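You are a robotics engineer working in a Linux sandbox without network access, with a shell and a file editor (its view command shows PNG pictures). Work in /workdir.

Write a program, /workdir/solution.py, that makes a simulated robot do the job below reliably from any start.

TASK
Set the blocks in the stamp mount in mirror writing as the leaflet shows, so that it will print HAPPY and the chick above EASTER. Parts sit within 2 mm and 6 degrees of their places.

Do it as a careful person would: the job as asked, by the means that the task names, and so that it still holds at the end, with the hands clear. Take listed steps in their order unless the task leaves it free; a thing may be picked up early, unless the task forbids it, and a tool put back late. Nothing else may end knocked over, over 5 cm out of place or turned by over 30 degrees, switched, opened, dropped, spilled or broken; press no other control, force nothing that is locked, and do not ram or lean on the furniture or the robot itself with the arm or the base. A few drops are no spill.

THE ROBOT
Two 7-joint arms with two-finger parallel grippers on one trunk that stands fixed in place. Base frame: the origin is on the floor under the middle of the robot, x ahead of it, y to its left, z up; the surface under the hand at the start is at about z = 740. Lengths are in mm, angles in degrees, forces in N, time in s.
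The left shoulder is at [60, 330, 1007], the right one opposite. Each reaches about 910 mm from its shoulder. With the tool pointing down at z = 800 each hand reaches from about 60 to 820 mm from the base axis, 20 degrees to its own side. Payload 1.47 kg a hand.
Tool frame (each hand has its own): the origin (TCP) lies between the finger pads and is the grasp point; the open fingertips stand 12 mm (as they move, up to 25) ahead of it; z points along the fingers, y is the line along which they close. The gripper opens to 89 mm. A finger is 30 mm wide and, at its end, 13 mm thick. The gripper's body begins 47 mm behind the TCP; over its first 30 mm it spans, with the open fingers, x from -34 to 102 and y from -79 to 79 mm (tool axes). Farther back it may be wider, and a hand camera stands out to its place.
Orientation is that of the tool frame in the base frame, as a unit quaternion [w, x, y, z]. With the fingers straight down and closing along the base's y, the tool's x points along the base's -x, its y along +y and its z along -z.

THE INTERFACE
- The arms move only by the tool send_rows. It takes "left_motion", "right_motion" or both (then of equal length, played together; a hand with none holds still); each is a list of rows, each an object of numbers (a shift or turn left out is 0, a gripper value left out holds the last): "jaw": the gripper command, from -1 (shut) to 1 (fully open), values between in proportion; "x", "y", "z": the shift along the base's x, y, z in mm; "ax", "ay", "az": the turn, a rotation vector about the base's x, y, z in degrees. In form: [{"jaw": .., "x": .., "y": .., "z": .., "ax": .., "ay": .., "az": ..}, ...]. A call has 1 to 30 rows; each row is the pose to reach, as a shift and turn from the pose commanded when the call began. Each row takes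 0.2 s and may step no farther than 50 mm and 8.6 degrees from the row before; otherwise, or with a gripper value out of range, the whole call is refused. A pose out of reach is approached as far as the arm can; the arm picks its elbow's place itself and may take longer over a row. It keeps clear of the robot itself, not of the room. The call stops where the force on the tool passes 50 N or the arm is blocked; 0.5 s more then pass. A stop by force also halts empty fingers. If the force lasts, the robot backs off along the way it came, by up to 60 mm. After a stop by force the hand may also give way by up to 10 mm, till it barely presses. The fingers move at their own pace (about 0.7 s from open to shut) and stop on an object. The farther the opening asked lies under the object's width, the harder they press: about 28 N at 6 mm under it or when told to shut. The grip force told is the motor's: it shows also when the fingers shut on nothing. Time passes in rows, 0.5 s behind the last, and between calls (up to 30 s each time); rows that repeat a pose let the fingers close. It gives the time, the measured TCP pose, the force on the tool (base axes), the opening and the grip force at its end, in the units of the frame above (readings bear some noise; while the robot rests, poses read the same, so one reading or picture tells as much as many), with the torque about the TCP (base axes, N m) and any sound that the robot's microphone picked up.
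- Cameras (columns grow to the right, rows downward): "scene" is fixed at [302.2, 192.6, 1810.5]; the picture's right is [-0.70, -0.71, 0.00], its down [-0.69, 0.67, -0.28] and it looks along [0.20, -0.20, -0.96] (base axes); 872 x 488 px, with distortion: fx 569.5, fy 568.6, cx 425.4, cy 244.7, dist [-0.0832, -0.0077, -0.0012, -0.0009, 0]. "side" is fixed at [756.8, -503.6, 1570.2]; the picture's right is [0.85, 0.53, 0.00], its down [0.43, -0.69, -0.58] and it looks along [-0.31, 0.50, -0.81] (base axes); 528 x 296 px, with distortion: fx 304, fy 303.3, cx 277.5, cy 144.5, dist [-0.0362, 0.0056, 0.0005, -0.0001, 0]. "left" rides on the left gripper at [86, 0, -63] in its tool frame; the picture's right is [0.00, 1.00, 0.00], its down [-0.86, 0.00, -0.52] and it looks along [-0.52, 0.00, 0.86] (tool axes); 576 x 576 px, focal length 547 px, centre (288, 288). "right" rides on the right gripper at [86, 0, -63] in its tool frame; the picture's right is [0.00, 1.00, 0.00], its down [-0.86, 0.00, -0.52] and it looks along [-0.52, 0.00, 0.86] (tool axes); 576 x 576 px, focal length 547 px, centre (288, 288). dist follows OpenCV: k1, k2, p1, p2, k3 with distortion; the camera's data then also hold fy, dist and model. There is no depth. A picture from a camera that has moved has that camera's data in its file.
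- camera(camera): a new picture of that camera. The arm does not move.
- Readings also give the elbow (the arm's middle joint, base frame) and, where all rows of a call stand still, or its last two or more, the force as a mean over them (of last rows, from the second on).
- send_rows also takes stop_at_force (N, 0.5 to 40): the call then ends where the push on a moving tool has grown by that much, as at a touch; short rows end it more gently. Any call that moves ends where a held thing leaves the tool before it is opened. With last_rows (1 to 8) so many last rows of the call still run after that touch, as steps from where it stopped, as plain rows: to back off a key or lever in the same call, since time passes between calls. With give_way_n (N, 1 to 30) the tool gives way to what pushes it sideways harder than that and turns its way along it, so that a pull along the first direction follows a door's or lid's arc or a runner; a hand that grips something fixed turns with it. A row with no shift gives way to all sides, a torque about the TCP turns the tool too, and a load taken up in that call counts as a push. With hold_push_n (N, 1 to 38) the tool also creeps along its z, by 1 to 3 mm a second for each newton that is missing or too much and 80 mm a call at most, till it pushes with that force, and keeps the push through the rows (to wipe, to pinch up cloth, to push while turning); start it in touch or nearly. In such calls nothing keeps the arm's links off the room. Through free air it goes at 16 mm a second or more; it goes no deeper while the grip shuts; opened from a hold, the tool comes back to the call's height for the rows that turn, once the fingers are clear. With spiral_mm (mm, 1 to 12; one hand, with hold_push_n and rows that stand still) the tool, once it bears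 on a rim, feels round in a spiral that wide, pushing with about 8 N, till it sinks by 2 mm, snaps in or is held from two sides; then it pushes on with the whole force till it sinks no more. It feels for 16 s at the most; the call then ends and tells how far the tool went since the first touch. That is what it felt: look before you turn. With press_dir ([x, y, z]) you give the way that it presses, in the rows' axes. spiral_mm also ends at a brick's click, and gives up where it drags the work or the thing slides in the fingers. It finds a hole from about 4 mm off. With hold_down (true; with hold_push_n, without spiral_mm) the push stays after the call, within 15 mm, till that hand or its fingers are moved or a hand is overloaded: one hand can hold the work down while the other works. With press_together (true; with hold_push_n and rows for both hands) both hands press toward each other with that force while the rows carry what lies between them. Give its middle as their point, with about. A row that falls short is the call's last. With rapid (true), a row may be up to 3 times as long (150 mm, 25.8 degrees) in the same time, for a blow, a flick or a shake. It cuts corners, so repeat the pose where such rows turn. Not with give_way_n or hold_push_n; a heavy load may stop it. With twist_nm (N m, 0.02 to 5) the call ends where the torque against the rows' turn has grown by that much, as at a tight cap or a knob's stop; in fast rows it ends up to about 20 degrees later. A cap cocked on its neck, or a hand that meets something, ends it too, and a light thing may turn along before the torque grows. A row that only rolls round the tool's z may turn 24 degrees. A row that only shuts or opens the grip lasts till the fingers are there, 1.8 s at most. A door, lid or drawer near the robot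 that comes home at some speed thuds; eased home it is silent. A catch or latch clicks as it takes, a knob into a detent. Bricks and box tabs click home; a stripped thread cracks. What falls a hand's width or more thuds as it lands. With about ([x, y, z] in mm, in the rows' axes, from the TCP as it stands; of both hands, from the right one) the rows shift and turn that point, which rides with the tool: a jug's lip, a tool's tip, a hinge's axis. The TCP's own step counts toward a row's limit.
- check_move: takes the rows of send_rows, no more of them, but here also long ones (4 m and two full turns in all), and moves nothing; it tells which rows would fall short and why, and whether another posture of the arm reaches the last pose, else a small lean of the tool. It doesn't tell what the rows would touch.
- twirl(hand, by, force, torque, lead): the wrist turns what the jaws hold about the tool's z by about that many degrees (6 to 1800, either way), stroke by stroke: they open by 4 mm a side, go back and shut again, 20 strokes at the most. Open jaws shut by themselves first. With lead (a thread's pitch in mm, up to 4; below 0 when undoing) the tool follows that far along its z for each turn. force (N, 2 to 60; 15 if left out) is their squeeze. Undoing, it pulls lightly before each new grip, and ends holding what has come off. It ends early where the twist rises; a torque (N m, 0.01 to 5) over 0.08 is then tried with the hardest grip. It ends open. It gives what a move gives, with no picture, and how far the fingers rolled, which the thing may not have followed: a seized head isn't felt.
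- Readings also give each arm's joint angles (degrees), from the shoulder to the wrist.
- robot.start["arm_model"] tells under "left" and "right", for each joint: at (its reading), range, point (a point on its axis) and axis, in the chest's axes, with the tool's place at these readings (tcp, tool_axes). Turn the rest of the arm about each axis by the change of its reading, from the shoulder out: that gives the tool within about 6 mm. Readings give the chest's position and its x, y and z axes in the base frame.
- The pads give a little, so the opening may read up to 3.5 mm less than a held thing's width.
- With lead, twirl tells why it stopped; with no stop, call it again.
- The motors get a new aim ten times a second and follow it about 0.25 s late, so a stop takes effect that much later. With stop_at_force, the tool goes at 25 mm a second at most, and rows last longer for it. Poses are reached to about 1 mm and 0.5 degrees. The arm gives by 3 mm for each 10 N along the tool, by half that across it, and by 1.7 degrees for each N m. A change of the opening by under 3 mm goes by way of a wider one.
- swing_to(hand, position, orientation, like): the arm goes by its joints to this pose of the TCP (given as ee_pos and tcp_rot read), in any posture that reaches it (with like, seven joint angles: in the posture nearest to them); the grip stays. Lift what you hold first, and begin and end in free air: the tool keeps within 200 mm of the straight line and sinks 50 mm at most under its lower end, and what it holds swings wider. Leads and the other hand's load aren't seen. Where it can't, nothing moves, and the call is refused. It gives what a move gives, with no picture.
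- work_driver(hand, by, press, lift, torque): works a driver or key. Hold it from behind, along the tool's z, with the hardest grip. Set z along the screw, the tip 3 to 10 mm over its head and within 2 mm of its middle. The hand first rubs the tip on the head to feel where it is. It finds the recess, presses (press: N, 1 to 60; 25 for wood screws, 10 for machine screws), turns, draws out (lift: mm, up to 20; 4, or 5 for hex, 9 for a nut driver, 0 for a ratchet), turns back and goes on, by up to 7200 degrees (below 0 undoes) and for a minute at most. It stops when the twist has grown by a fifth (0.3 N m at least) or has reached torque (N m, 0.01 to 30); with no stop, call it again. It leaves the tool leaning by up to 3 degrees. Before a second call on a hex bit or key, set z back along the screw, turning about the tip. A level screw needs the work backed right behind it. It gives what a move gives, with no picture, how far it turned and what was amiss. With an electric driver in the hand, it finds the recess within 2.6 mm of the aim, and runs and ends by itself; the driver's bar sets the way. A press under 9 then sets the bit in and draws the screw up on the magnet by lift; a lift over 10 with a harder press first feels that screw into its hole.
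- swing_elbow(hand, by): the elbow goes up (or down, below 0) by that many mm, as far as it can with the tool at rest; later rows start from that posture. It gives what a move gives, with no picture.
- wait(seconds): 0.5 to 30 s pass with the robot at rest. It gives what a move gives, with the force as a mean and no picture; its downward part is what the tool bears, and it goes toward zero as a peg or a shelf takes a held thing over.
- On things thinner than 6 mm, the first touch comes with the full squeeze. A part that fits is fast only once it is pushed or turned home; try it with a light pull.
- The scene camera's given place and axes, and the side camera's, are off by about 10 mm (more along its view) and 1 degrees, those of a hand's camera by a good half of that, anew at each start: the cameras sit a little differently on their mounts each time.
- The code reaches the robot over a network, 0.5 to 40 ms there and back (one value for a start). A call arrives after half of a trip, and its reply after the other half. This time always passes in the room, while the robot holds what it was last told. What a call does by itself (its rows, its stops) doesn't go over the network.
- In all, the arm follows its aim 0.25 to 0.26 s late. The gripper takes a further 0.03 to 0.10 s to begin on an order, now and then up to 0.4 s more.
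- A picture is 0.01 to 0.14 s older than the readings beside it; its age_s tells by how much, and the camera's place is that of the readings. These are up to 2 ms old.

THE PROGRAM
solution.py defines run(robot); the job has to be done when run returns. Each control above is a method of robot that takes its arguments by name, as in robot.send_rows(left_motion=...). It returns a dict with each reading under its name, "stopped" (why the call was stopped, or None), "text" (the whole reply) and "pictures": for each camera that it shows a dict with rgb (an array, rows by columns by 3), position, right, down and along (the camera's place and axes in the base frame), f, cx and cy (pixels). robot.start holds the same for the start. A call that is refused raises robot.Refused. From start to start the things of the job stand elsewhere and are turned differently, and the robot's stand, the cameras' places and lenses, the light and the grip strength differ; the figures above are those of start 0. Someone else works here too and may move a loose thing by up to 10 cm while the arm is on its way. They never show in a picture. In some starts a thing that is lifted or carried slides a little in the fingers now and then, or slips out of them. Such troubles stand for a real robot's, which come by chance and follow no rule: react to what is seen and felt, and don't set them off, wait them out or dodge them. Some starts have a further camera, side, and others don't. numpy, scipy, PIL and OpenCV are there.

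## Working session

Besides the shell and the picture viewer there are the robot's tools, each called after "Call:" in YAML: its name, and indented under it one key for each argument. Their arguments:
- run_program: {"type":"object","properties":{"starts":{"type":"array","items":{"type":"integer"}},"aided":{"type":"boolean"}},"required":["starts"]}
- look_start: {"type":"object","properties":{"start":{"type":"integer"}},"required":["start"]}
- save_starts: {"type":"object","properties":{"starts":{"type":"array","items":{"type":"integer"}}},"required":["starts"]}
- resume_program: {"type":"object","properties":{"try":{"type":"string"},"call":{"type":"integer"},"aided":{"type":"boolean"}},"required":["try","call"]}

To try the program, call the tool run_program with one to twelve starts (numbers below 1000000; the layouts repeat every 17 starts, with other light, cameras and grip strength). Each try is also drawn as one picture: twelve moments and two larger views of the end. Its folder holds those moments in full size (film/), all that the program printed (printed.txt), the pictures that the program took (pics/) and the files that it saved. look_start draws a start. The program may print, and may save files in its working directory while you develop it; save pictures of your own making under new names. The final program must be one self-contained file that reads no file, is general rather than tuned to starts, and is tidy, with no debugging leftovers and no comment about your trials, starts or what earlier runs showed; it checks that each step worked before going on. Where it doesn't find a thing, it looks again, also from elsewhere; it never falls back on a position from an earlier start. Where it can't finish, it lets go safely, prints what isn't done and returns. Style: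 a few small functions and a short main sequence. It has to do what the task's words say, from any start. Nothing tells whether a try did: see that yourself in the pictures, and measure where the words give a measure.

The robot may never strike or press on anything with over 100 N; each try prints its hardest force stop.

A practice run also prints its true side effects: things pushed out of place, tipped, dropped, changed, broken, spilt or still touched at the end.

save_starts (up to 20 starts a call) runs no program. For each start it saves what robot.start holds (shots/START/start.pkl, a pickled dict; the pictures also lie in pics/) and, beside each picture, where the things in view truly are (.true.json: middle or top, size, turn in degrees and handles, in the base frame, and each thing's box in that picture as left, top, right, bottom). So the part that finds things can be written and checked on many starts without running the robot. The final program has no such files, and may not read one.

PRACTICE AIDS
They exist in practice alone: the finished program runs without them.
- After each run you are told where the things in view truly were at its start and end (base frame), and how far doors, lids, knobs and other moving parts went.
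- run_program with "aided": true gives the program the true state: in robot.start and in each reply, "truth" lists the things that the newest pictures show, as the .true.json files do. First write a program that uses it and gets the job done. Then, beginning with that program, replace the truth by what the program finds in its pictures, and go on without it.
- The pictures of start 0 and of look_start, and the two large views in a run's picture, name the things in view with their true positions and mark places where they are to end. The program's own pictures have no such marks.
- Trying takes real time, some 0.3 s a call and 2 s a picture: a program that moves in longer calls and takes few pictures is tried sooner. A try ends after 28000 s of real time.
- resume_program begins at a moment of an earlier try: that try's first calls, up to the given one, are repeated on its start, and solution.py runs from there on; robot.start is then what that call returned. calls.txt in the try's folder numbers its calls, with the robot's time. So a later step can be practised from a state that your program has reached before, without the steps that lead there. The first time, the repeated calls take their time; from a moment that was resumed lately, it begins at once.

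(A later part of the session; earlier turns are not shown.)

Call:
run_program:
  starts: [1,2,3,4,5,6]

```text
start 1: the program ran to its end; ended at 462 s after 281 calls; force stops 0; side effects: none; picture: runs/008_start1/film.png
truly, at the start (base frame, mm): letter block middle [598.0, -83.0, 764.0], turned -63.0 degrees; letter block middle [414.0, 387.0, 764.0], turned -168.0 degrees; letter block middle [403.0, 0.0, 764.0], turned 166.0 degrees; letter block middle [634.0, 157.0, 764.0], turned -21.0 degrees; letter block middle [593.0, -23.0, 764.0], turned 12.0 degrees; chick picture block middle [616.0, 26.0, 764.0], turned -166.0 degrees; letter block middle [368.0, 80.0, 764.0], turned 12.0 degrees; letter block middle [471.0, 345.0, 764.0], turned 86.0 degrees; letter block middle [409.0, -82.0, 764.0], turned -95.0 degrees; letter block middle [550.0, 330.0, 764.0], turned -76.0 degrees; letter block middle [463.0, -117.0, 764.0], turned -137.0 degrees; letter block middle [438.0, 296.0, 764.0], turned 109.0 degrees; stamp mount middle [500.0, 75.0, 767.0], turned -90.0 degrees; stamp parts board middle [530.0, 75.0, 748.0], turned -90.0 degrees
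truly, at the end (base frame, mm): letter block middle [527.0, 7.0, 789.0], turned 90.0 degrees; letter block middle [527.0, 35.0, 789.0], turned -91.0 degrees; letter block middle [527.0, 89.0, 789.0], turned -91.0 degrees; letter block middle [527.0, 61.0, 789.0], turned -90.0 degrees; letter block middle [527.0, 115.0, 789.0], turned -90.0 degrees; chick picture block middle [527.0, 143.0, 789.0], turned -90.0 degrees; letter block middle [475.0, 115.0, 789.0], turned -90.0 degrees; letter block middle [475.0, 34.0, 789.0], turned -90.0 degrees; letter block middle [475.0, 61.0, 789.0], turned 90.0 degrees; letter block middle [475.0, 89.0, 789.0], turned -90.0 degrees; letter block middle [475.0, 7.0, 789.0], turned -90.0 degrees; letter block middle [475.0, 142.0, 789.0], turned -90.0 degrees; blue t-shirt middle [460.0, -638.0, 763.0]; checked napkin middle [665.0, -601.0, 755.0]
36   0.09 -15.39] tool [-0.1   0.36]
[217] T 9 left [550.19 330.08 762.84] -76 0 cost 0.8 0.4 direct True [-10.6  12.1  10.4 121.4  -2.9  47.  -74.4]
[220]    grip 26.8 [-0.07  0.21  0.76]
[223]    free [ 2.7  -0.39 29.21] [-0.53 -0.39  0.35] [ 0.3  -0.12 -0.05] 0.88
[223]    hold [ 3.08 -0.34 28.86] slid [-0.14 -0.34  0.  ] [ 0.    0.   -0.43] 0.88 0.92
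[223]    mount [ 0.27 -0.   -0.  ] 1.0 [ 0.   -0.   -0.02]
[225]    free [ 1.7  -0.31 29.92] [-1.38  0.02  1.06] [-0.04 -0.78  0.12] 0.76
[225]    hold [ 3.09 -0.26 28.86] slid [0.01 0.07 0.  ] [ 0.    0.   -0.05] 0.76 0.92
[225]    mount [ 0.13 -0.05 -0.  ] 1.0 [ 0.   -0.    0.02]
[227]    insert [ 0.97 -0.16  0.52] [  0.27   0.54 -15.18] tool [-0.54 -0.35]
[234] E 10 left [367.73  79.97 762.84] 12 0 cost 1.3 0.4 direct True [ 14.   -4.9  25.3 141.6   3.5  42.9  48.7]
[237]    grip 26.9 [-0.4  -0.74 -0.64]
[240]    free [ 2.62 -0.14 27.9 ] [-0.87 -0.14  0.43] [-0.59  0.23  0.35] 0.83
[240]    hold [ 3.02 -0.32 27.47] slid [-0.47 -0.32  0.  ] [-0.    0.    0.65] 0.83 0.94
[240]    mount [ 0.12 -0.   -0.  ] 0.98 [ 0.   -0.    0.03]
[242]    free [ 2.7  -0.18 27.8 ] [-0.33  0.14  0.33] [-0.42  0.17 -0.02] 0.76
[242]    hold [ 2.99 -0.28 27.47] slid [-0.03  0.04  0.  ] [-0.   -0.    0.13] 0.76 0.95
[242]    mount [ 0.23 -0.   -0.  ] 1.0 [ 0.   -0.    0.01]
[244]    insert [-0.14  0.12  0.43] [  0.16   0.12 -15.07] tool [-0.15 -0.21]
[251] R 11 left [437.98 295.35 762.84] 109 0 cost 0.9 0.4 direct True [ -4.4  -7.3  10.  144.3   2.   42.8 112.9]
[254]    grip 26.8 [-0.05 -0.01 -0.14]
[256] Trying again, as R slipped out of the fingers.
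[259]    search [453.   235.   772.84] 90 []
[262] R 11 left [446.9  260.29 762.84] 62 0 cost 0.9 0.4 direct True [ -0.9  -5.4  11.5 142.2   1.4  43.1  71.5]
[265]    grip 26.7 [ 0.4  -0.34  0.76]
[268]    free [ 2.76 -0.33 28.92] [-0.28 -0.33  0.05] [-0.06  0.02 -0.13] 0.86
[268]    hold [ 2.81 -0.32 28.87] slid [-0.23 -0.32  0.  ] [ 0.    0.   -0.01] 0.86 0.93
[268]    mount [ 0.42  0.61 -0.  ] 0.99 [ 0.   -0.    0.04]
[270]    free [ 2.06 -0.27 29.47] [-0.74  0.05  0.6 ] [-0.19 -0.26 -0.12] 0.82
[270]    hold [ 2.79 -0.3  28.87] slid [-0.01  0.01  0.  ] [-0.    0.    0.02] 0.82 0.93
[270]    mount [ 0.04 -0.   -0.  ] 1.0 [-0.   -0.   -0.01]
[272]    insert [-0.41  0.38  0.23] [ -0.11   0.48 -15.17] tool [-0.53  0.08]
[279]    mount [ 0.3   0.04 -0.  ] 0.96 [0.   0.   0.04]
[279]    check [0, 1, 2, 3, 4, 5, 6, 7, 8, 9, 10, 11]
[281] All twelve blocks are set.
cpu 49.324567222

start 2: the program ran to its end; ended at 1377 s after 702 calls; force stops 0; side effects: none; picture: runs/008_start2/film.png
truly, at the start (base frame, mm): letter block middle [358.0, -166.0, 764.0], turned 2.0 degrees; letter block middle [564.0, 218.0, 764.0], turned -7.0 degrees; letter block middle [519.0, -365.0, 764.0], turned -59.0 degrees; letter block middle [631.0, 37.0, 764.0], turned 168.0 degrees; letter block middle [542.0, -104.0, 764.0], turned 128.0 degrees; chick picture block middle [502.0, 262.0, 764.0], turned 66.0 degrees; letter block middle [552.0, -281.0, 764.0], turned -90.0 degrees; letter block middle [421.0, 63.0, 764.0], turned -88.0 degrees; letter block middle [328.0, -368.0, 764.0], turned 9.0 degrees; letter block middle [470.0, 73.0, 764.0], turned -100.0 degrees; letter block middle [601.0, -342.0, 764.0], turned -70.0 degrees; letter block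 middle [610.0, -93.0, 764.0], turned -82.0 degrees; stamp mount middle [450.0, -75.0, 767.0], turned -90.0 degrees; stamp parts board middle [480.0, -75.0, 748.0], turned -90.0 degrees
truly, at the end (base frame, mm): letter block middle [460.0, -256.0, 764.0], turned 89.0 degrees; letter block middle [475.0, -115.0, 789.0], turned -90.0 degrees; letter block middle [583.0, -195.0, 764.0], turned -90.0 degrees; letter block middle [630.0, 38.0, 764.0], turned 167.0 degrees; letter block middle [475.0, -34.0, 789.0], turned -90.0 degrees; chick picture block middle [475.0, -7.0, 789.0], turned -90.0 degrees; letter block middle [423.0, -142.0, 789.0], turned -90.0 degrees; letter block middle [420.0, 64.0, 764.0], turned -88.0 degrees; letter block middle [327.0, -367.0, 764.0], turned 9.0 degrees; letter block middle [469.0, 74.0, 764.0], turned -100.0 degrees; letter block middle [368.0, -256.0, 764.0], turned -91.0 degrees; letter block middle [609.0, -92.0, 764.0], turned -82.0 degrees; blue t-shirt middle [411.0, -788.0, 763.0]
  mount None 0.5 None
[647] Trying again, as the mount is not where it was.
[648]    set down [ 427.57 -345.26  764.32] 89.75376841784204 0.0 178.78085462398818
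[656] E 6 right [ 427.64 -347.89  764.05] -90 0 cost 0.3 0.0 direct True [-13.   -9.8  10.7 146.4   2.6  43.7  86.4]
[659]    grip 26.7 [ 0.46 -0.11 -0.15]
[662]    free [-1.27  0.12 31.15] [-1.12  0.12  3.19] [ 0.2  4.4 -0.4] 0.72
[662]    hold [-1.27  0.12 31.15] slid [-1.12  0.12  3.19] [ 0.2  4.4 -0.4] 0.72 0.89
[662]    mount None 0.5 None
[662] Trying again, as the mount is not where it was.
[662]    set down [ 427.57 -345.26  764.32] 89.75376841784204 0.0 175.70522293512815
[670] E 6 right [ 428.74 -345.14  764.05] -89 0 cost 0.3 0.0 direct True [-12.3 -10.1   9.8 146.7   2.7  43.2  85.8]
[673]    grip 26.9 [ 0.26 -0.16 -0.25]
[676]    free [-3.19 -0.04 31.59] [-3.11 -0.04  3.74] [ 0.4   0.53 -0.44] 0.91
[676]    hold [-3.19 -0.04 31.59] slid [-3.11 -0.04  3.74] [ 0.4   0.53 -0.44] 0.91 0.92
[676]    mount None 0.5 None
[676] Trying again, as the mount is not where it was.
[676]    set down [ 427.57 -345.26  764.32] 89.75376841784204 0.0 179.03498133309947
[684] E 6 right [ 428.19 -347.88  764.05] -90 0 cost 0.3 0.0 direct True [-11.5  -9.8   9.  146.5   2.5  43.4  86. ]
[687]    grip 26.6 [-0.69 -0.72 -0.25]
[690]    free [-3.45 -0.03 31.51] [-2.73 -0.03  3.66] [ 0.53 -0.01 -0.58] 0.9
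[690]    hold [-3.45 -0.03 31.51] slid [-2.73 -0.03  3.66] [ 0.53 -0.01 -0.58] 0.9 0.93
[690]    mount [-2.22  1.26  0.  ] 0.58 [0.  0.  1.3]
[692]    free [-3.39 -0.01 31.46] [ 0.06  0.02 -0.05] [-0.    0.05 -0.13] 0.92
[692]    hold [-3.44 -0.02 31.51] slid [ 0.    0.01 -0.  ] [-0.    0.   -0.15] 0.92 0.93
[692]    mount [-0.43  0.15  0.  ] 0.53 [0.   0.   1.24]
[694]    insert [ 0.09  0.52 -0.69] [ 0.29  0.02 -5.59] tool [-0.03 -0.36]
[695]    spiral [ -1.01   2.72 -19.69] tool [-2.75  0.76] stopped in row 4 (right hand): it sank and bears again, or is held from two sides; the commanded pose is now the measured one
[699] Trying again, as there is no room to take hold of A.
[699] Trying again, as there is no room to take hold of A.
[699] Trying again, as there is no room to take hold of A.
[699] Trying again, as there is no room to take hold of A.
[699] Trying again, as there is no room to take hold of A.
[699] Trying again, as there is no room to take hold of A.
[702] Not set: H (pocket 1), P (pocket 3), P (pocket 4), A (pocket 8), S (pocket 9), T (pocket 10), E (pocket 11), R (pocket 12)
cpu 460.617525263

start 3: the program ran to its end; ended at 602 s after 332 calls; force stops 0; side effects: none; picture: runs/008_start3/film.png
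truly, at the start (base frame, mm): letter block middle [572.0, 137.0, 764.0], turned -127.0 degrees; letter block middle [351.0, 300.0, 764.0], turned -171.0 degrees; letter block middle [454.0, -206.0, 764.0], turned -74.0 degrees; letter block middle [554.0, 360.0, 764.0], turned 73.0 degrees; letter block middle [264.0, 62.0, 764.0], turned 129.0 degrees; chick picture block middle [361.0, 397.0, 764.0], turned -1.0 degrees; letter block middle [379.0, -226.0, 764.0], turned -175.0 degrees; letter block middle [291.0, 241.0, 764.0], turned -44.0 degrees; letter block middle [261.0, -57.0, 764.0], turned -50.0 degrees; letter block middle [473.0, 410.0, 764.0], turned -105.0 degrees; letter block middle [249.0, -1.0, 760.0], turned -133.0 degrees; letter block middle [243.0, 353.0, 756.0], turned -180.0 degrees; stamp mount middle [400.0, 75.0, 767.0], turned -90.0 degrees; stamp parts board middle [430.0, 75.0, 748.0], turned -90.0 degrees
truly, at the end (base frame, mm): letter block middle [429.0, 7.0, 789.0], turned -90.0 degrees; letter block middle [428.0, 34.0, 789.0], turned -90.0 degrees; letter block middle [428.0, 88.0, 789.0], turned -90.0 degrees; letter block middle [428.0, 61.0, 789.0], turned -90.0 degrees; letter block middle [265.0, 61.0, 764.0], turned 129.0 degrees; chick picture block middle [428.0, 142.0, 789.0], turned -88.0 degrees; letter block middle [377.0, 7.0, 789.0], turned -89.0 degrees; letter block middle [377.0, 33.0, 789.0], turned -90.0 degrees; letter block middle [376.0, 60.0, 789.0], turned 90.0 degrees; letter block middle [377.0, 87.0, 789.0], turned -89.0 degrees; letter block middle [250.0, -2.0, 760.0], turned -135.0 degrees; letter block middle [376.0, 142.0, 789.0], turned -90.0 degrees; blue t-shirt middle [361.0, -638.0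, 763.0]; checked napkin middle [565.0, -601.0, 755.0]; stamp mount middle [401.0, 74.0, 767.0], turned -90.0 degrees
.78 0.87
[278]    mount [-0.43  0.23  0.  ] 0.76 [-0.    0.   -0.03]
[280]    free [-2.3   0.55 30.95] [ 0.91  0.09 -0.4 ] [-0.12  1.08 -0.02] 0.74
[280]    hold [-3.15  0.48 31.34] slid [ 0.06  0.02 -0.  ] [ 0.   0.  -0.1] 0.74 0.88
[280]    mount [-0.38  0.05  0.  ] 0.84 [-0.    0.   -0.01]
[282]    insert [-0.22  0.65 -0.79] [ -0.02  -0.45 -14.59] tool [-0.5   0.06]
[295] T 9 left [474.68 409.1  762.07] -106 0 cost 0.6 0.4 direct True [ -38.1    0.7   27.   135.7   -0.4   43.7 -116.7]
[298]    grip 26.4 [-1.09 -0.99  1.03]
[301]    free [ 0.9   0.16 29.92] [-0.81  0.16  0.79] [-0.04  0.1   0.14] 0.83
[301]    hold [ 1.69  0.29 29.14] slid [-0.02  0.29  0.  ] [ 0.   -0.   -0.07] 0.83 0.91
[301]    mount [-0.76 -0.27  0.  ] 1.0 [ 0.  -0.   0.2]
[303]    free [ 0.54  0.21 30.19] [-1.15 -0.08  1.05] [-0.22 -0.05  0.11] 0.72
[303]    hold [ 1.73  0.32 29.14] slid [0.05 0.04 0.  ] [-0.    0.    0.12] 0.72 0.9
[303]    mount [-1.09  0.14  0.  ] 1.0 [ 0.   -0.    0.12]
[305]    insert [-0.06 -0.19 -0.69] [  0.34   0.01 -14.89] tool [-0.02 -0.4 ]
[309] Trying again, as there is no room to take hold of E.
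[309] Trying again, as there is no room to take hold of E.
[309] Trying again, as there is no room to take hold of E.
[309] Trying again, as there is no room to take hold of E.
[309] Trying again, as there is no room to take hold of E.
[309] Trying again, as there is no room to take hold of E.
[309] Trying again, as there is no room to take hold of E.
[309] Trying again, as there is no room to take hold of E.
[309] Trying again, as there is no room to take hold of E.
[309] Trying again, as there is no room to take hold of E.
[312] R 11 left [243.36 352.82 754.07] -179 0 cost 0.3 0.0 direct True [-28.7 -63.7  27.7 178.3  27.5  65.5 -28. ]
[315]    grip 26.8 [-0.56 -1.62 -1.57]
[318]    free [-0.05  0.21 28.93] [-0.58  0.21  2.39] [-0.11 -0.3   0.18] 0.65
[318]    hold [-0.05  0.21 28.93] slid [-0.58  0.21  2.39] [-0.11 -0.3   0.18] 0.65 0.81
[318]    mount [-0.79  0.66  0.  ] 0.91 [-0.    0.    0.08]
[320]    free [-0.41  0.19 29.38] [-0.36 -0.02  0.46] [0.05 0.34 0.1 ] 0.71
[320]    hold [ 0.    0.21 28.93] slid [ 0.05 -0.01  0.  ] [-0.    0.    0.18] 0.71 0.84
[320]    mount [-0.47  0.84  0.  ] 0.84 [ 0.   -0.    0.19]
[322]    insert [ 0.46  0.04 -0.52] [ -0.24  -0.06 -15.32] tool [-0.19 -0.14]
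[330]    mount [-0.65  0.65  0.  ] 0.94 [ 0.   -0.    0.07]
[330]    check [0, 1, 2, 3, 5, 6, 7, 8, 9, 11]
[332] Not set: Y (pocket 5), E (pocket 11)
cpu 146.621339531

start 4: the program ran to its end; ended at 453 s after 289 calls; force stops 0; side effects: none; picture: runs/008_start4/film.png
truly, at the start (base frame, mm): letter block middle [457.0, -362.0, 764.0], turned 24.0 degrees; letter block middle [561.0, 67.0, 764.0], turned -26.0 degrees; letter block middle [533.0, -34.0, 764.0], turned 53.0 degrees; letter block middle [271.0, 239.0, 764.0], turned -124.0 degrees; letter block middle [278.0, -268.0, 764.0], turned -128.0 degrees; chick picture block middle [472.0, 297.0, 764.0], turned -18.0 degrees; letter block middle [507.0, -344.0, 764.0], turned -7.0 degrees; letter block middle [351.0, 178.0, 764.0], turned -36.0 degrees; letter block middle [516.0, -204.0, 764.0], turned -79.0 degrees; letter block middle [505.0, -92.0, 764.0], turned 145.0 degrees; letter block middle [573.0, -106.0, 764.0], turned 46.0 degrees; letter block middle [374.0, 300.0, 764.0], turned -41.0 degrees; stamp mount middle [400.0, -25.0, 767.0], turned -90.0 degrees; stamp parts board middle [430.0, -25.0, 748.0], turned -90.0 degrees; stamp leaflet middle [756.0, -127.0, 873.0], turned -93.0 degrees
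truly, at the end (base frame, mm): letter block middle [427.0, -92.0, 789.0], turned 90.0 degrees; letter block middle [375.0, -66.0, 789.0], turned -90.0 degrees; letter block middle [427.0, -11.0, 789.0], turned -90.0 degrees; letter block middle [427.0, -39.0, 789.0], turned -90.0 degrees; letter block middle [427.0, 16.0, 789.0], turned -90.0 degrees; chick picture block middle [427.0, 43.0, 789.0], turned -90.0 degrees; letter block middle [375.0, -93.0, 789.0], turned -91.0 degrees; letter block middle [427.0, -66.0, 789.0], turned -90.0 degrees; letter block middle [375.0, -38.0, 789.0], turned 90.0 degrees; letter block middle [375.0, -11.0, 789.0], turned -90.0 degrees; letter block middle [375.0, 15.0, 789.0], turned -90.0 degrees; letter block middle [375.0, 43.0, 789.0], turned -90.0 degrees; blue t-shirt middle [361.0, -738.0, 763.0]; checked napkin middle [565.0, -701.0, 755.0]
-0.29  0.42] [-0.39  0.13  0.01] 0.78
[225]    hold [-4.94 -0.27 27.86] slid [-0.41 -0.27  0.  ] [-0.   -0.    0.29] 0.78 0.82
[225]    mount [ 0.03 -0.3   0.  ] 0.99 [ 0.   -0.    0.13]
[227]    free [-5.53 -0.32 28.51] [-0.59 -0.04  0.65] [-0.05  0.32 -0.12] 0.83
[227]    hold [-4.9  -0.21 27.86] slid [0.04 0.07 0.  ] [-0.   -0.    0.02] 0.83 0.83
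[227]    mount [-0.09 -0.26  0.  ] 0.84 [0.   0.   0.07]
[229]    insert [ 0.53  1.01 -0.41] [ 0.93  0.41 -3.11] tool [0.4  0.94]
[230]    spiral [ -0.07   0.61 -15.41] tool [ 0.63 -0.03] stopped in row 4 (right hand): it sank and bears again, or is held from two sides; the commanded pose is now the measured one
[236] E 10 right [ 572.88 -105.93  762.85] 46 0 cost 1.5 0.4 direct True [  4.7  24.7  21.  104.3 -10.7  53.4 -15.7]
[239]    grip 26.6 [1.   1.19 0.55]
[241] Trying again, as E slipped out of the fingers.
[244]    search [484.3  -50.2  772.85] 90 []
[246] E 10 right [529.94 -80.02 762.85] 17 0 cost 1.6 0.4 direct True [ 15.   19.1  14.  111.6  -5.9  50.1  15.5]
[249]    grip 27.4 [ 0.13 -1.61 -0.55]
[252]    free [ 2.68 -0.16 27.71] [-0.72 -0.16  0.16] [ 0.09 -0.04  0.05] 0.76
[252]    hold [ 2.85 -0.2  27.55] slid [-0.55 -0.2   0.  ] [ 0.   -0.   -0.01] 0.76 0.93
[252]    mount [ 0.5  0.  -0. ] 0.99 [ 0.   -0.    0.07]
[254]    free [ 3.01 -0.15 27.79] [0.16 0.05 0.24] [ 0.06  1.09 -0.03] 0.61
[254]    hold [ 2.86 -0.18 27.55] slid [0.01 0.02 0.  ] [-0.   -0.    0.04] 0.61 0.93
[254]    mount [ 0.31  0.   -0.  ] 0.87 [ 0.   -0.    0.06]
[256]    insert [0.49 0.47 0.31] [ -0.01   0.77 -15.49] tool [-0.75 -0.06]
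[266] R 11 left [373.98 300.28 762.85] -41 0 cost 0.8 0.4 direct True [-16.9 -22.7  23.3 157.1  12.4  44.6 -45.6]
[269]    grip 27.2 [-0.41  1.05 -1.65]
[272]    free [ 3.31 -0.28 26.58] [-0.74 -0.28  0.13] [ 0.07  0.34 -0.12] 0.87
[272]    hold [ 3.36 -0.25 26.44] slid [-0.69 -0.25  0.  ] [-0.    0.   -0.24] 0.87 0.91
[272]    mount [ 0.19  0.21 -0.  ] 0.91 [ 0.   -0.   -0.02]
[274]    free [ 2.66 -0.3  27.1 ] [-0.7  -0.05  0.66] [0.17 0.01 0.  ] 0.82
[274]    hold [ 3.33 -0.27 26.45] slid [-0.04 -0.02  0.  ] [-0.    0.   -0.11] 0.82 0.92
[274]    mount [ 0.65  0.   -0.  ] 0.98 [ 0.   -0.    0.01]
[276]    insert [-0.82 -0.22 -0.88] [ -0.42   1.08 -15.08] tool [-1.06  0.35]
[285]    mount [ 0.29 -0.18 -0.  ] 0.84 [-0.   -0.    0.02]
[287]    mount [-0.05 -0.2   0.  ] 0.98 [ 0.   -0.    0.02]
[287]    check [0, 1, 2, 3, 4, 5, 6, 7, 8, 9, 10, 11]
[289] All twelve blocks are set.
cpu 48.904491305

start 5: the program ran to its end; ended at 454 s after 269 calls; force stops 0; side effects: none; picture: runs/008_start5/film.png
truly, at the start (base frame, mm): letter block middle [471.0, -326.0, 764.0], turned -87.0 degrees; letter block middle [583.0, 89.0, 764.0], turned -6.0 degrees; letter block middle [575.0, -81.0, 764.0], turned 79.0 degrees; letter block middle [269.0, -11.0, 764.0], turned -178.0 degrees; letter block middle [480.0, -285.0, 764.0], turned -22.0 degrees; chick picture block middle [566.0, -167.0, 764.0], turned 51.0 degrees; letter block middle [541.0, -337.0, 764.0], turned 123.0 degrees; letter block middle [369.0, 108.0, 764.0], turned 120.0 degrees; letter block middle [585.0, -260.0, 764.0], turned -165.0 degrees; letter block middle [440.0, 320.0, 764.0], turned 3.0 degrees; letter block middle [508.0, -134.0, 764.0], turned 152.0 degrees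; letter block middle [262.0, 303.0, 764.0], turned 176.0 degrees; stamp mount middle [400.0, -25.0, 767.0], turned -90.0 degrees; stamp parts board middle [430.0, -25.0, 748.0], turned -90.0 degrees
truly, at the end (base frame, mm): letter block middle [427.0, -93.0, 789.0], turned 90.0 degrees; letter block middle [427.0, -65.0, 789.0], turned -90.0 degrees; letter block middle [427.0, -39.0, 789.0], turned -91.0 degrees; letter block middle [427.0, -12.0, 789.0], turned -90.0 degrees; letter block middle [427.0, 15.0, 789.0], turned -90.0 degrees; chick picture block middle [428.0, 42.0, 789.0], turned -91.0 degrees; letter block middle [375.0, -93.0, 789.0], turned -90.0 degrees; letter block middle [375.0, -66.0, 789.0], turned -90.0 degrees; letter block middle [375.0, -39.0, 789.0], turned 90.0 degrees; letter block middle [375.0, -12.0, 789.0], turned -90.0 degrees; letter block middle [375.0, 15.0, 789.0], turned -90.0 degrees; letter block middle [376.0, 43.0, 789.0], turned -90.0 degrees; blue t-shirt middle [361.0, -738.0, 763.0]; checked napkin middle [565.0, -701.0, 755.0]
 -0.41  0.01] 0.83
[197]    hold [ 0.32  0.17 30.67] slid [-1.88  0.04  1.78] [ 0.42 -0.41  0.01] 0.83 0.93
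[197]    mount [ 0.58 -0.78 -0.  ] 0.72 [ 0.   -0.    0.18]
[199]    insert [ 1.19 -0.33  0.36] [ -0.01   1.57 -16.64] tool [-1.67 -0.19]
[208] T 9 left [439.99 319.93 763.32] 3 0 cost 0.8 0.4 direct True [-27.4  -8.7  29.1 144.9   6.1  43.   -0.1]
[211]    grip 26.7 [0.01 0.01 0.68]
[214]    free [ 2.81  0.3  28.59] [-0.23  0.3  -0.19] [-0.35  0.06  0.2 ] 0.79
[214]    hold [ 2.63  0.3  28.77] slid [-0.41  0.3  -0.  ] [0.   0.   0.51] 0.79 0.9
[214]    mount [-0.08  0.    0.  ] 0.99 [-0.    0.   -0.21]
[216]    free [ 2.24  0.38 29.13] [-0.39  0.08  0.36] [-0.09  0.12  0.03] 0.72
[216]    hold [ 2.61  0.31 28.77] slid [-0.02  0.01  0.  ] [0.   0.   0.08] 0.72 0.9
[216]    mount [-0.08 -0.56 -0.  ] 0.89 [-0.    0.   -0.24]
[218]    insert [ 0.9   0.77 -1.33] [  0.1    0.07 -15.23] tool [-0.01 -0.13]
[227] E 10 right [ 508.52 -133.78  763.32] 153 0 cost 1.2 0.4 direct True [-17.5  16.8  42.9 120.  -15.2  48.9  62.2]
[230]    grip 26.9 [0.82 0.86 0.68]
[233]    free [-4.32  0.1  29.67] [-0.98  0.1   0.89] [-0.13 -0.24 -0.05] 0.9
[233]    hold [-3.34 -0.04 28.78] slid [ 0.   -0.04  0.  ] [-0.   -0.    0.21] 0.9 0.9
[233]    mount [ 0.16  0.33 -0.  ] 0.88 [-0.    0.   -0.18]
[235]    free [-4.38 -0.01 29.72] [-1.04  0.03  0.94] [-0.04 -0.23 -0.13] 0.82
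[235]    hold [-3.35 -0.04 28.78] slid [-0.01 -0.    0.  ] [-0.   -0.    0.04] 0.82 0.9
[235]    mount [ 0.63  0.21 -0.  ] 0.86 [ 0.   -0.    0.08]
[237]    insert [-0.51 -0.43 -0.4 ] [ -0.71  -0.03 -15.4 ] tool [-0.07 -0.68]
[246] R 11 left [261.95 302.85 763.32] 175 0 cost 0.8 0.4 direct True [-19.5 -58.6  31.8 173.9  30.   63.7 -20.1]
[249]    grip 27.2 [-0.44 -0.8   1.18]
[252]    free [-2.94  0.23 29.01] [-0.31  0.23 -0.27] [0.18 0.05 0.02] 0.75
[252]    hold [-3.25  0.26 29.28] slid [-0.62  0.26 -0.  ] [ 0.    0.   -0.16] 0.75 0.85
[252]    mount [ 0.15 -0.34 -0.  ] 0.95 [-0.   -0.   -0.19]
[254]    free [-3.2   0.21 29.22] [ 0.06 -0.05 -0.06] [0.11 0.01 0.02] 0.8
[254]    hold [-3.26  0.22 29.28] slid [-0.01 -0.04 -0.  ] [0.   0.   0.03] 0.8 0.85
[254]    mount [ 0.37  0.01 -0.  ] 0.88 [-0.    0.   -0.08]
[256]    insert [-0.54  0.67 -0.06] [  0.46  -0.53 -15.56] tool [-0.56  0.5 ]
[265]    mount [-0.02  0.01 -0.  ] 0.96 [0.   0.   0.14]
[267]    mount [ 0.08 -0.22 -0.  ] 0.98 [ 0.    0.   -0.04]
[267]    check [0, 1, 2, 3, 4, 5, 6, 7, 8, 9, 10, 11]
[269] All twelve blocks are set.
cpu 54.669356984

start 6: the program ran to its end; ended at 618 s after 366 calls; force stops 0; side effects: none; picture: runs/008_start6/film.png
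truly, at the start (base frame, mm): letter block middle [536.0, -151.0, 764.0], turned 37.0 degrees; letter block middle [534.0, 263.0, 764.0], turned 91.0 degrees; letter block middle [532.0, -247.0, 764.0], turned -134.0 degrees; letter block middle [242.0, 110.0, 756.0], turned 168.0 degrees; letter block middle [383.0, -200.0, 764.0], turned -62.0 degrees; chick picture block middle [349.0, 77.0, 764.0], turned 23.0 degrees; letter block middle [564.0, -29.0, 764.0], turned -92.0 degrees; letter block middle [274.0, 57.0, 764.0], turned -138.0 degrees; letter block middle [244.0, -78.0, 759.0], turned 106.0 degrees; letter block middle [543.0, 43.0, 764.0], turned 4.0 degrees; letter block middle [592.0, -170.0, 764.0], turned -1.0 degrees; letter block middle [276.0, -178.0, 764.0], turned -175.0 degrees; stamp mount middle [400.0, -75.0, 767.0], turned -90.0 degrees; stamp parts board middle [430.0, -75.0, 748.0], turned -90.0 degrees; stamp leaflet middle [744.0, -116.0, 873.0], turned -93.0 degrees
truly, at the end (base frame, mm): letter block middle [423.0, -141.0, 789.0], turned 90.0 degrees; letter block middle [423.0, -114.0, 789.0], turned -90.0 degrees; letter block middle [423.0, -87.0, 789.0], turned -90.0 degrees; letter block middle [242.0, 110.0, 756.0], turned 168.0 degrees; letter block middle [424.0, -34.0, 789.0], turned -90.0 degrees; chick picture block middle [424.0, -7.0, 789.0], turned -90.0 degrees; letter block middle [372.0, -141.0, 789.0], turned -90.0 degrees; letter block middle [371.0, -114.0, 789.0], turned -90.0 degrees; letter block middle [371.0, -87.0, 789.0], turned -89.0 degrees; letter block middle [371.0, -60.0, 789.0], turned -90.0 degrees; letter block middle [372.0, -33.0, 789.0], turned -90.0 degrees; letter block middle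 [372.0, -6.0, 789.0], turned -90.0 degrees; blue t-shirt middle [361.0, -788.0, 763.0]; stamp mount middle [396.0, -74.0, 767.0], turned -90.0 degrees
 0.39 -0.9   0.26] [ 0.79  0.4  -5.44] tool [-0.36 -0.84]
[299]    spiral [ -0.91  -0.7  -15.44] tool [0.69 0.84] stopped in row 4 (right hand): it sank and bears again, or is held from two sides; the commanded pose is now the measured one
[309] T 9 left [540.5   43.99 762.65] 4 0 cost 1.4 0.4 direct True [  0.3  27.9  35.  104.1 -19.6  54.   47.7]
[312]    grip 26.7 [ 0.59 -0.79  0.05]
[315]    free [ 1.94  0.34 28.81] [-0.69  0.34  0.68] [-0.19  0.2   0.32] 0.89
[315]    hold [ 2.55  0.35 28.14] slid [-0.08  0.35  0.  ] [ 0.   -0.    0.33] 0.89 0.91
[315]    mount [-0.56 -1.1   0.  ] 1.0 [ 0.   -0.    0.15]
[317]    free [ 1.07  0.41 29.32] [-1.47  0.05  1.18] [-0.37 -0.71  0.05] 0.77
[317]    hold [ 2.58  0.38 28.14] slid [ 0.03  0.03 -0.  ] [0.   0.   0.04] 0.77 0.91
[317]    mount [-0.79 -1.37  0.  ] 0.97 [ 0.   -0.    0.19]
[319]    insert [-0.8   1.13  0.27] [  0.1    0.33 -15.03] tool [-0.23 -0.2 ]
[329] E 10 right [ 588.79 -168.62  762.65] -1 0 cost 1.1 0.4 direct True [ -6.1  24.   26.  106.5 -12.9  52.4  27. ]
[332]    grip 27.1 [ 0.41 -2.26  0.05]
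[335]    free [ 3.08  0.05 28.03] [ 0.55  0.05 -0.13] [-0.3   0.12  0.22] 0.87
[335]    hold [ 2.96 -0.   28.15] slid [ 0.43 -0.   -0.  ] [-0.    0.    0.44] 0.87 0.93
[335]    mount [ 0.06 -0.27  0.  ] 0.84 [-0.   -0.   -0.12]
[337]    free [ 3.16  0.03 28.19] [0.2  0.03 0.04] [-0.12  0.86 -0.04] 0.76
[337]    hold [ 2.92 -0.01 28.15] slid [-0.04 -0.    0.  ] [-0.    0.    0.22] 0.76 0.93
[337]    mount [0.06 0.53 0.  ] 0.84 [-0.   -0.   -0.11]
[339]    insert [ 0.02  0.95 -0.85] [  0.72   0.05 -15.35] tool [-0.03 -0.8 ]
[345] R 11 right [ 272.31 -176.66  762.65] -175 0 cost 1.1 0.4 direct True [ 26.4 -31.9   9.6 164.8   6.9  47.1  25.3]
[348]    grip 26.5 [-1.   -0.09  0.75]
[351]    free [-1.6  -0.03 28.85] [ 0.33 -0.03 -0.01] [ 0.17 -0.08  0.36] 0.68
[351]    hold [-1.61 -0.03 28.86] slid [ 0.32 -0.03  0.  ] [ 0.   -0.    0.35] 0.68 0.86
[351]    mount [ 0.36 -0.04 -0.  ] 0.97 [ 0.   -0.    0.17]
[353]    free [-1.6   0.02 28.81] [ 0.01  0.05 -0.05] [-0.05 -0.24  0.19] 0.8
[353]    hold [-1.63 -0.02 28.86] slid [-0.01  0.   -0.  ] [ 0.   -0.    0.28] 0.8 0.86
[353]    mount [ 0.14 -0.52 -0.  ] 1.0 [-0.  -0.  -0.1]
[355]    insert [0.53 0.43 0.33] [  0.73   0.23 -15.37] tool [0.25 0.78]
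[362]    mount [ 0.64 -0.3  -0.  ] 0.8 [-0.   -0.   -0.13]
[364]    mount [-0.26  0.21  0.  ] 0.85 [-0.   -0.    0.01]
[364]    check [0, 1, 2, 4, 5, 6, 7, 8, 9, 10, 11]
[366] Not set: P (pocket 4)
cpu 74.075909042
```

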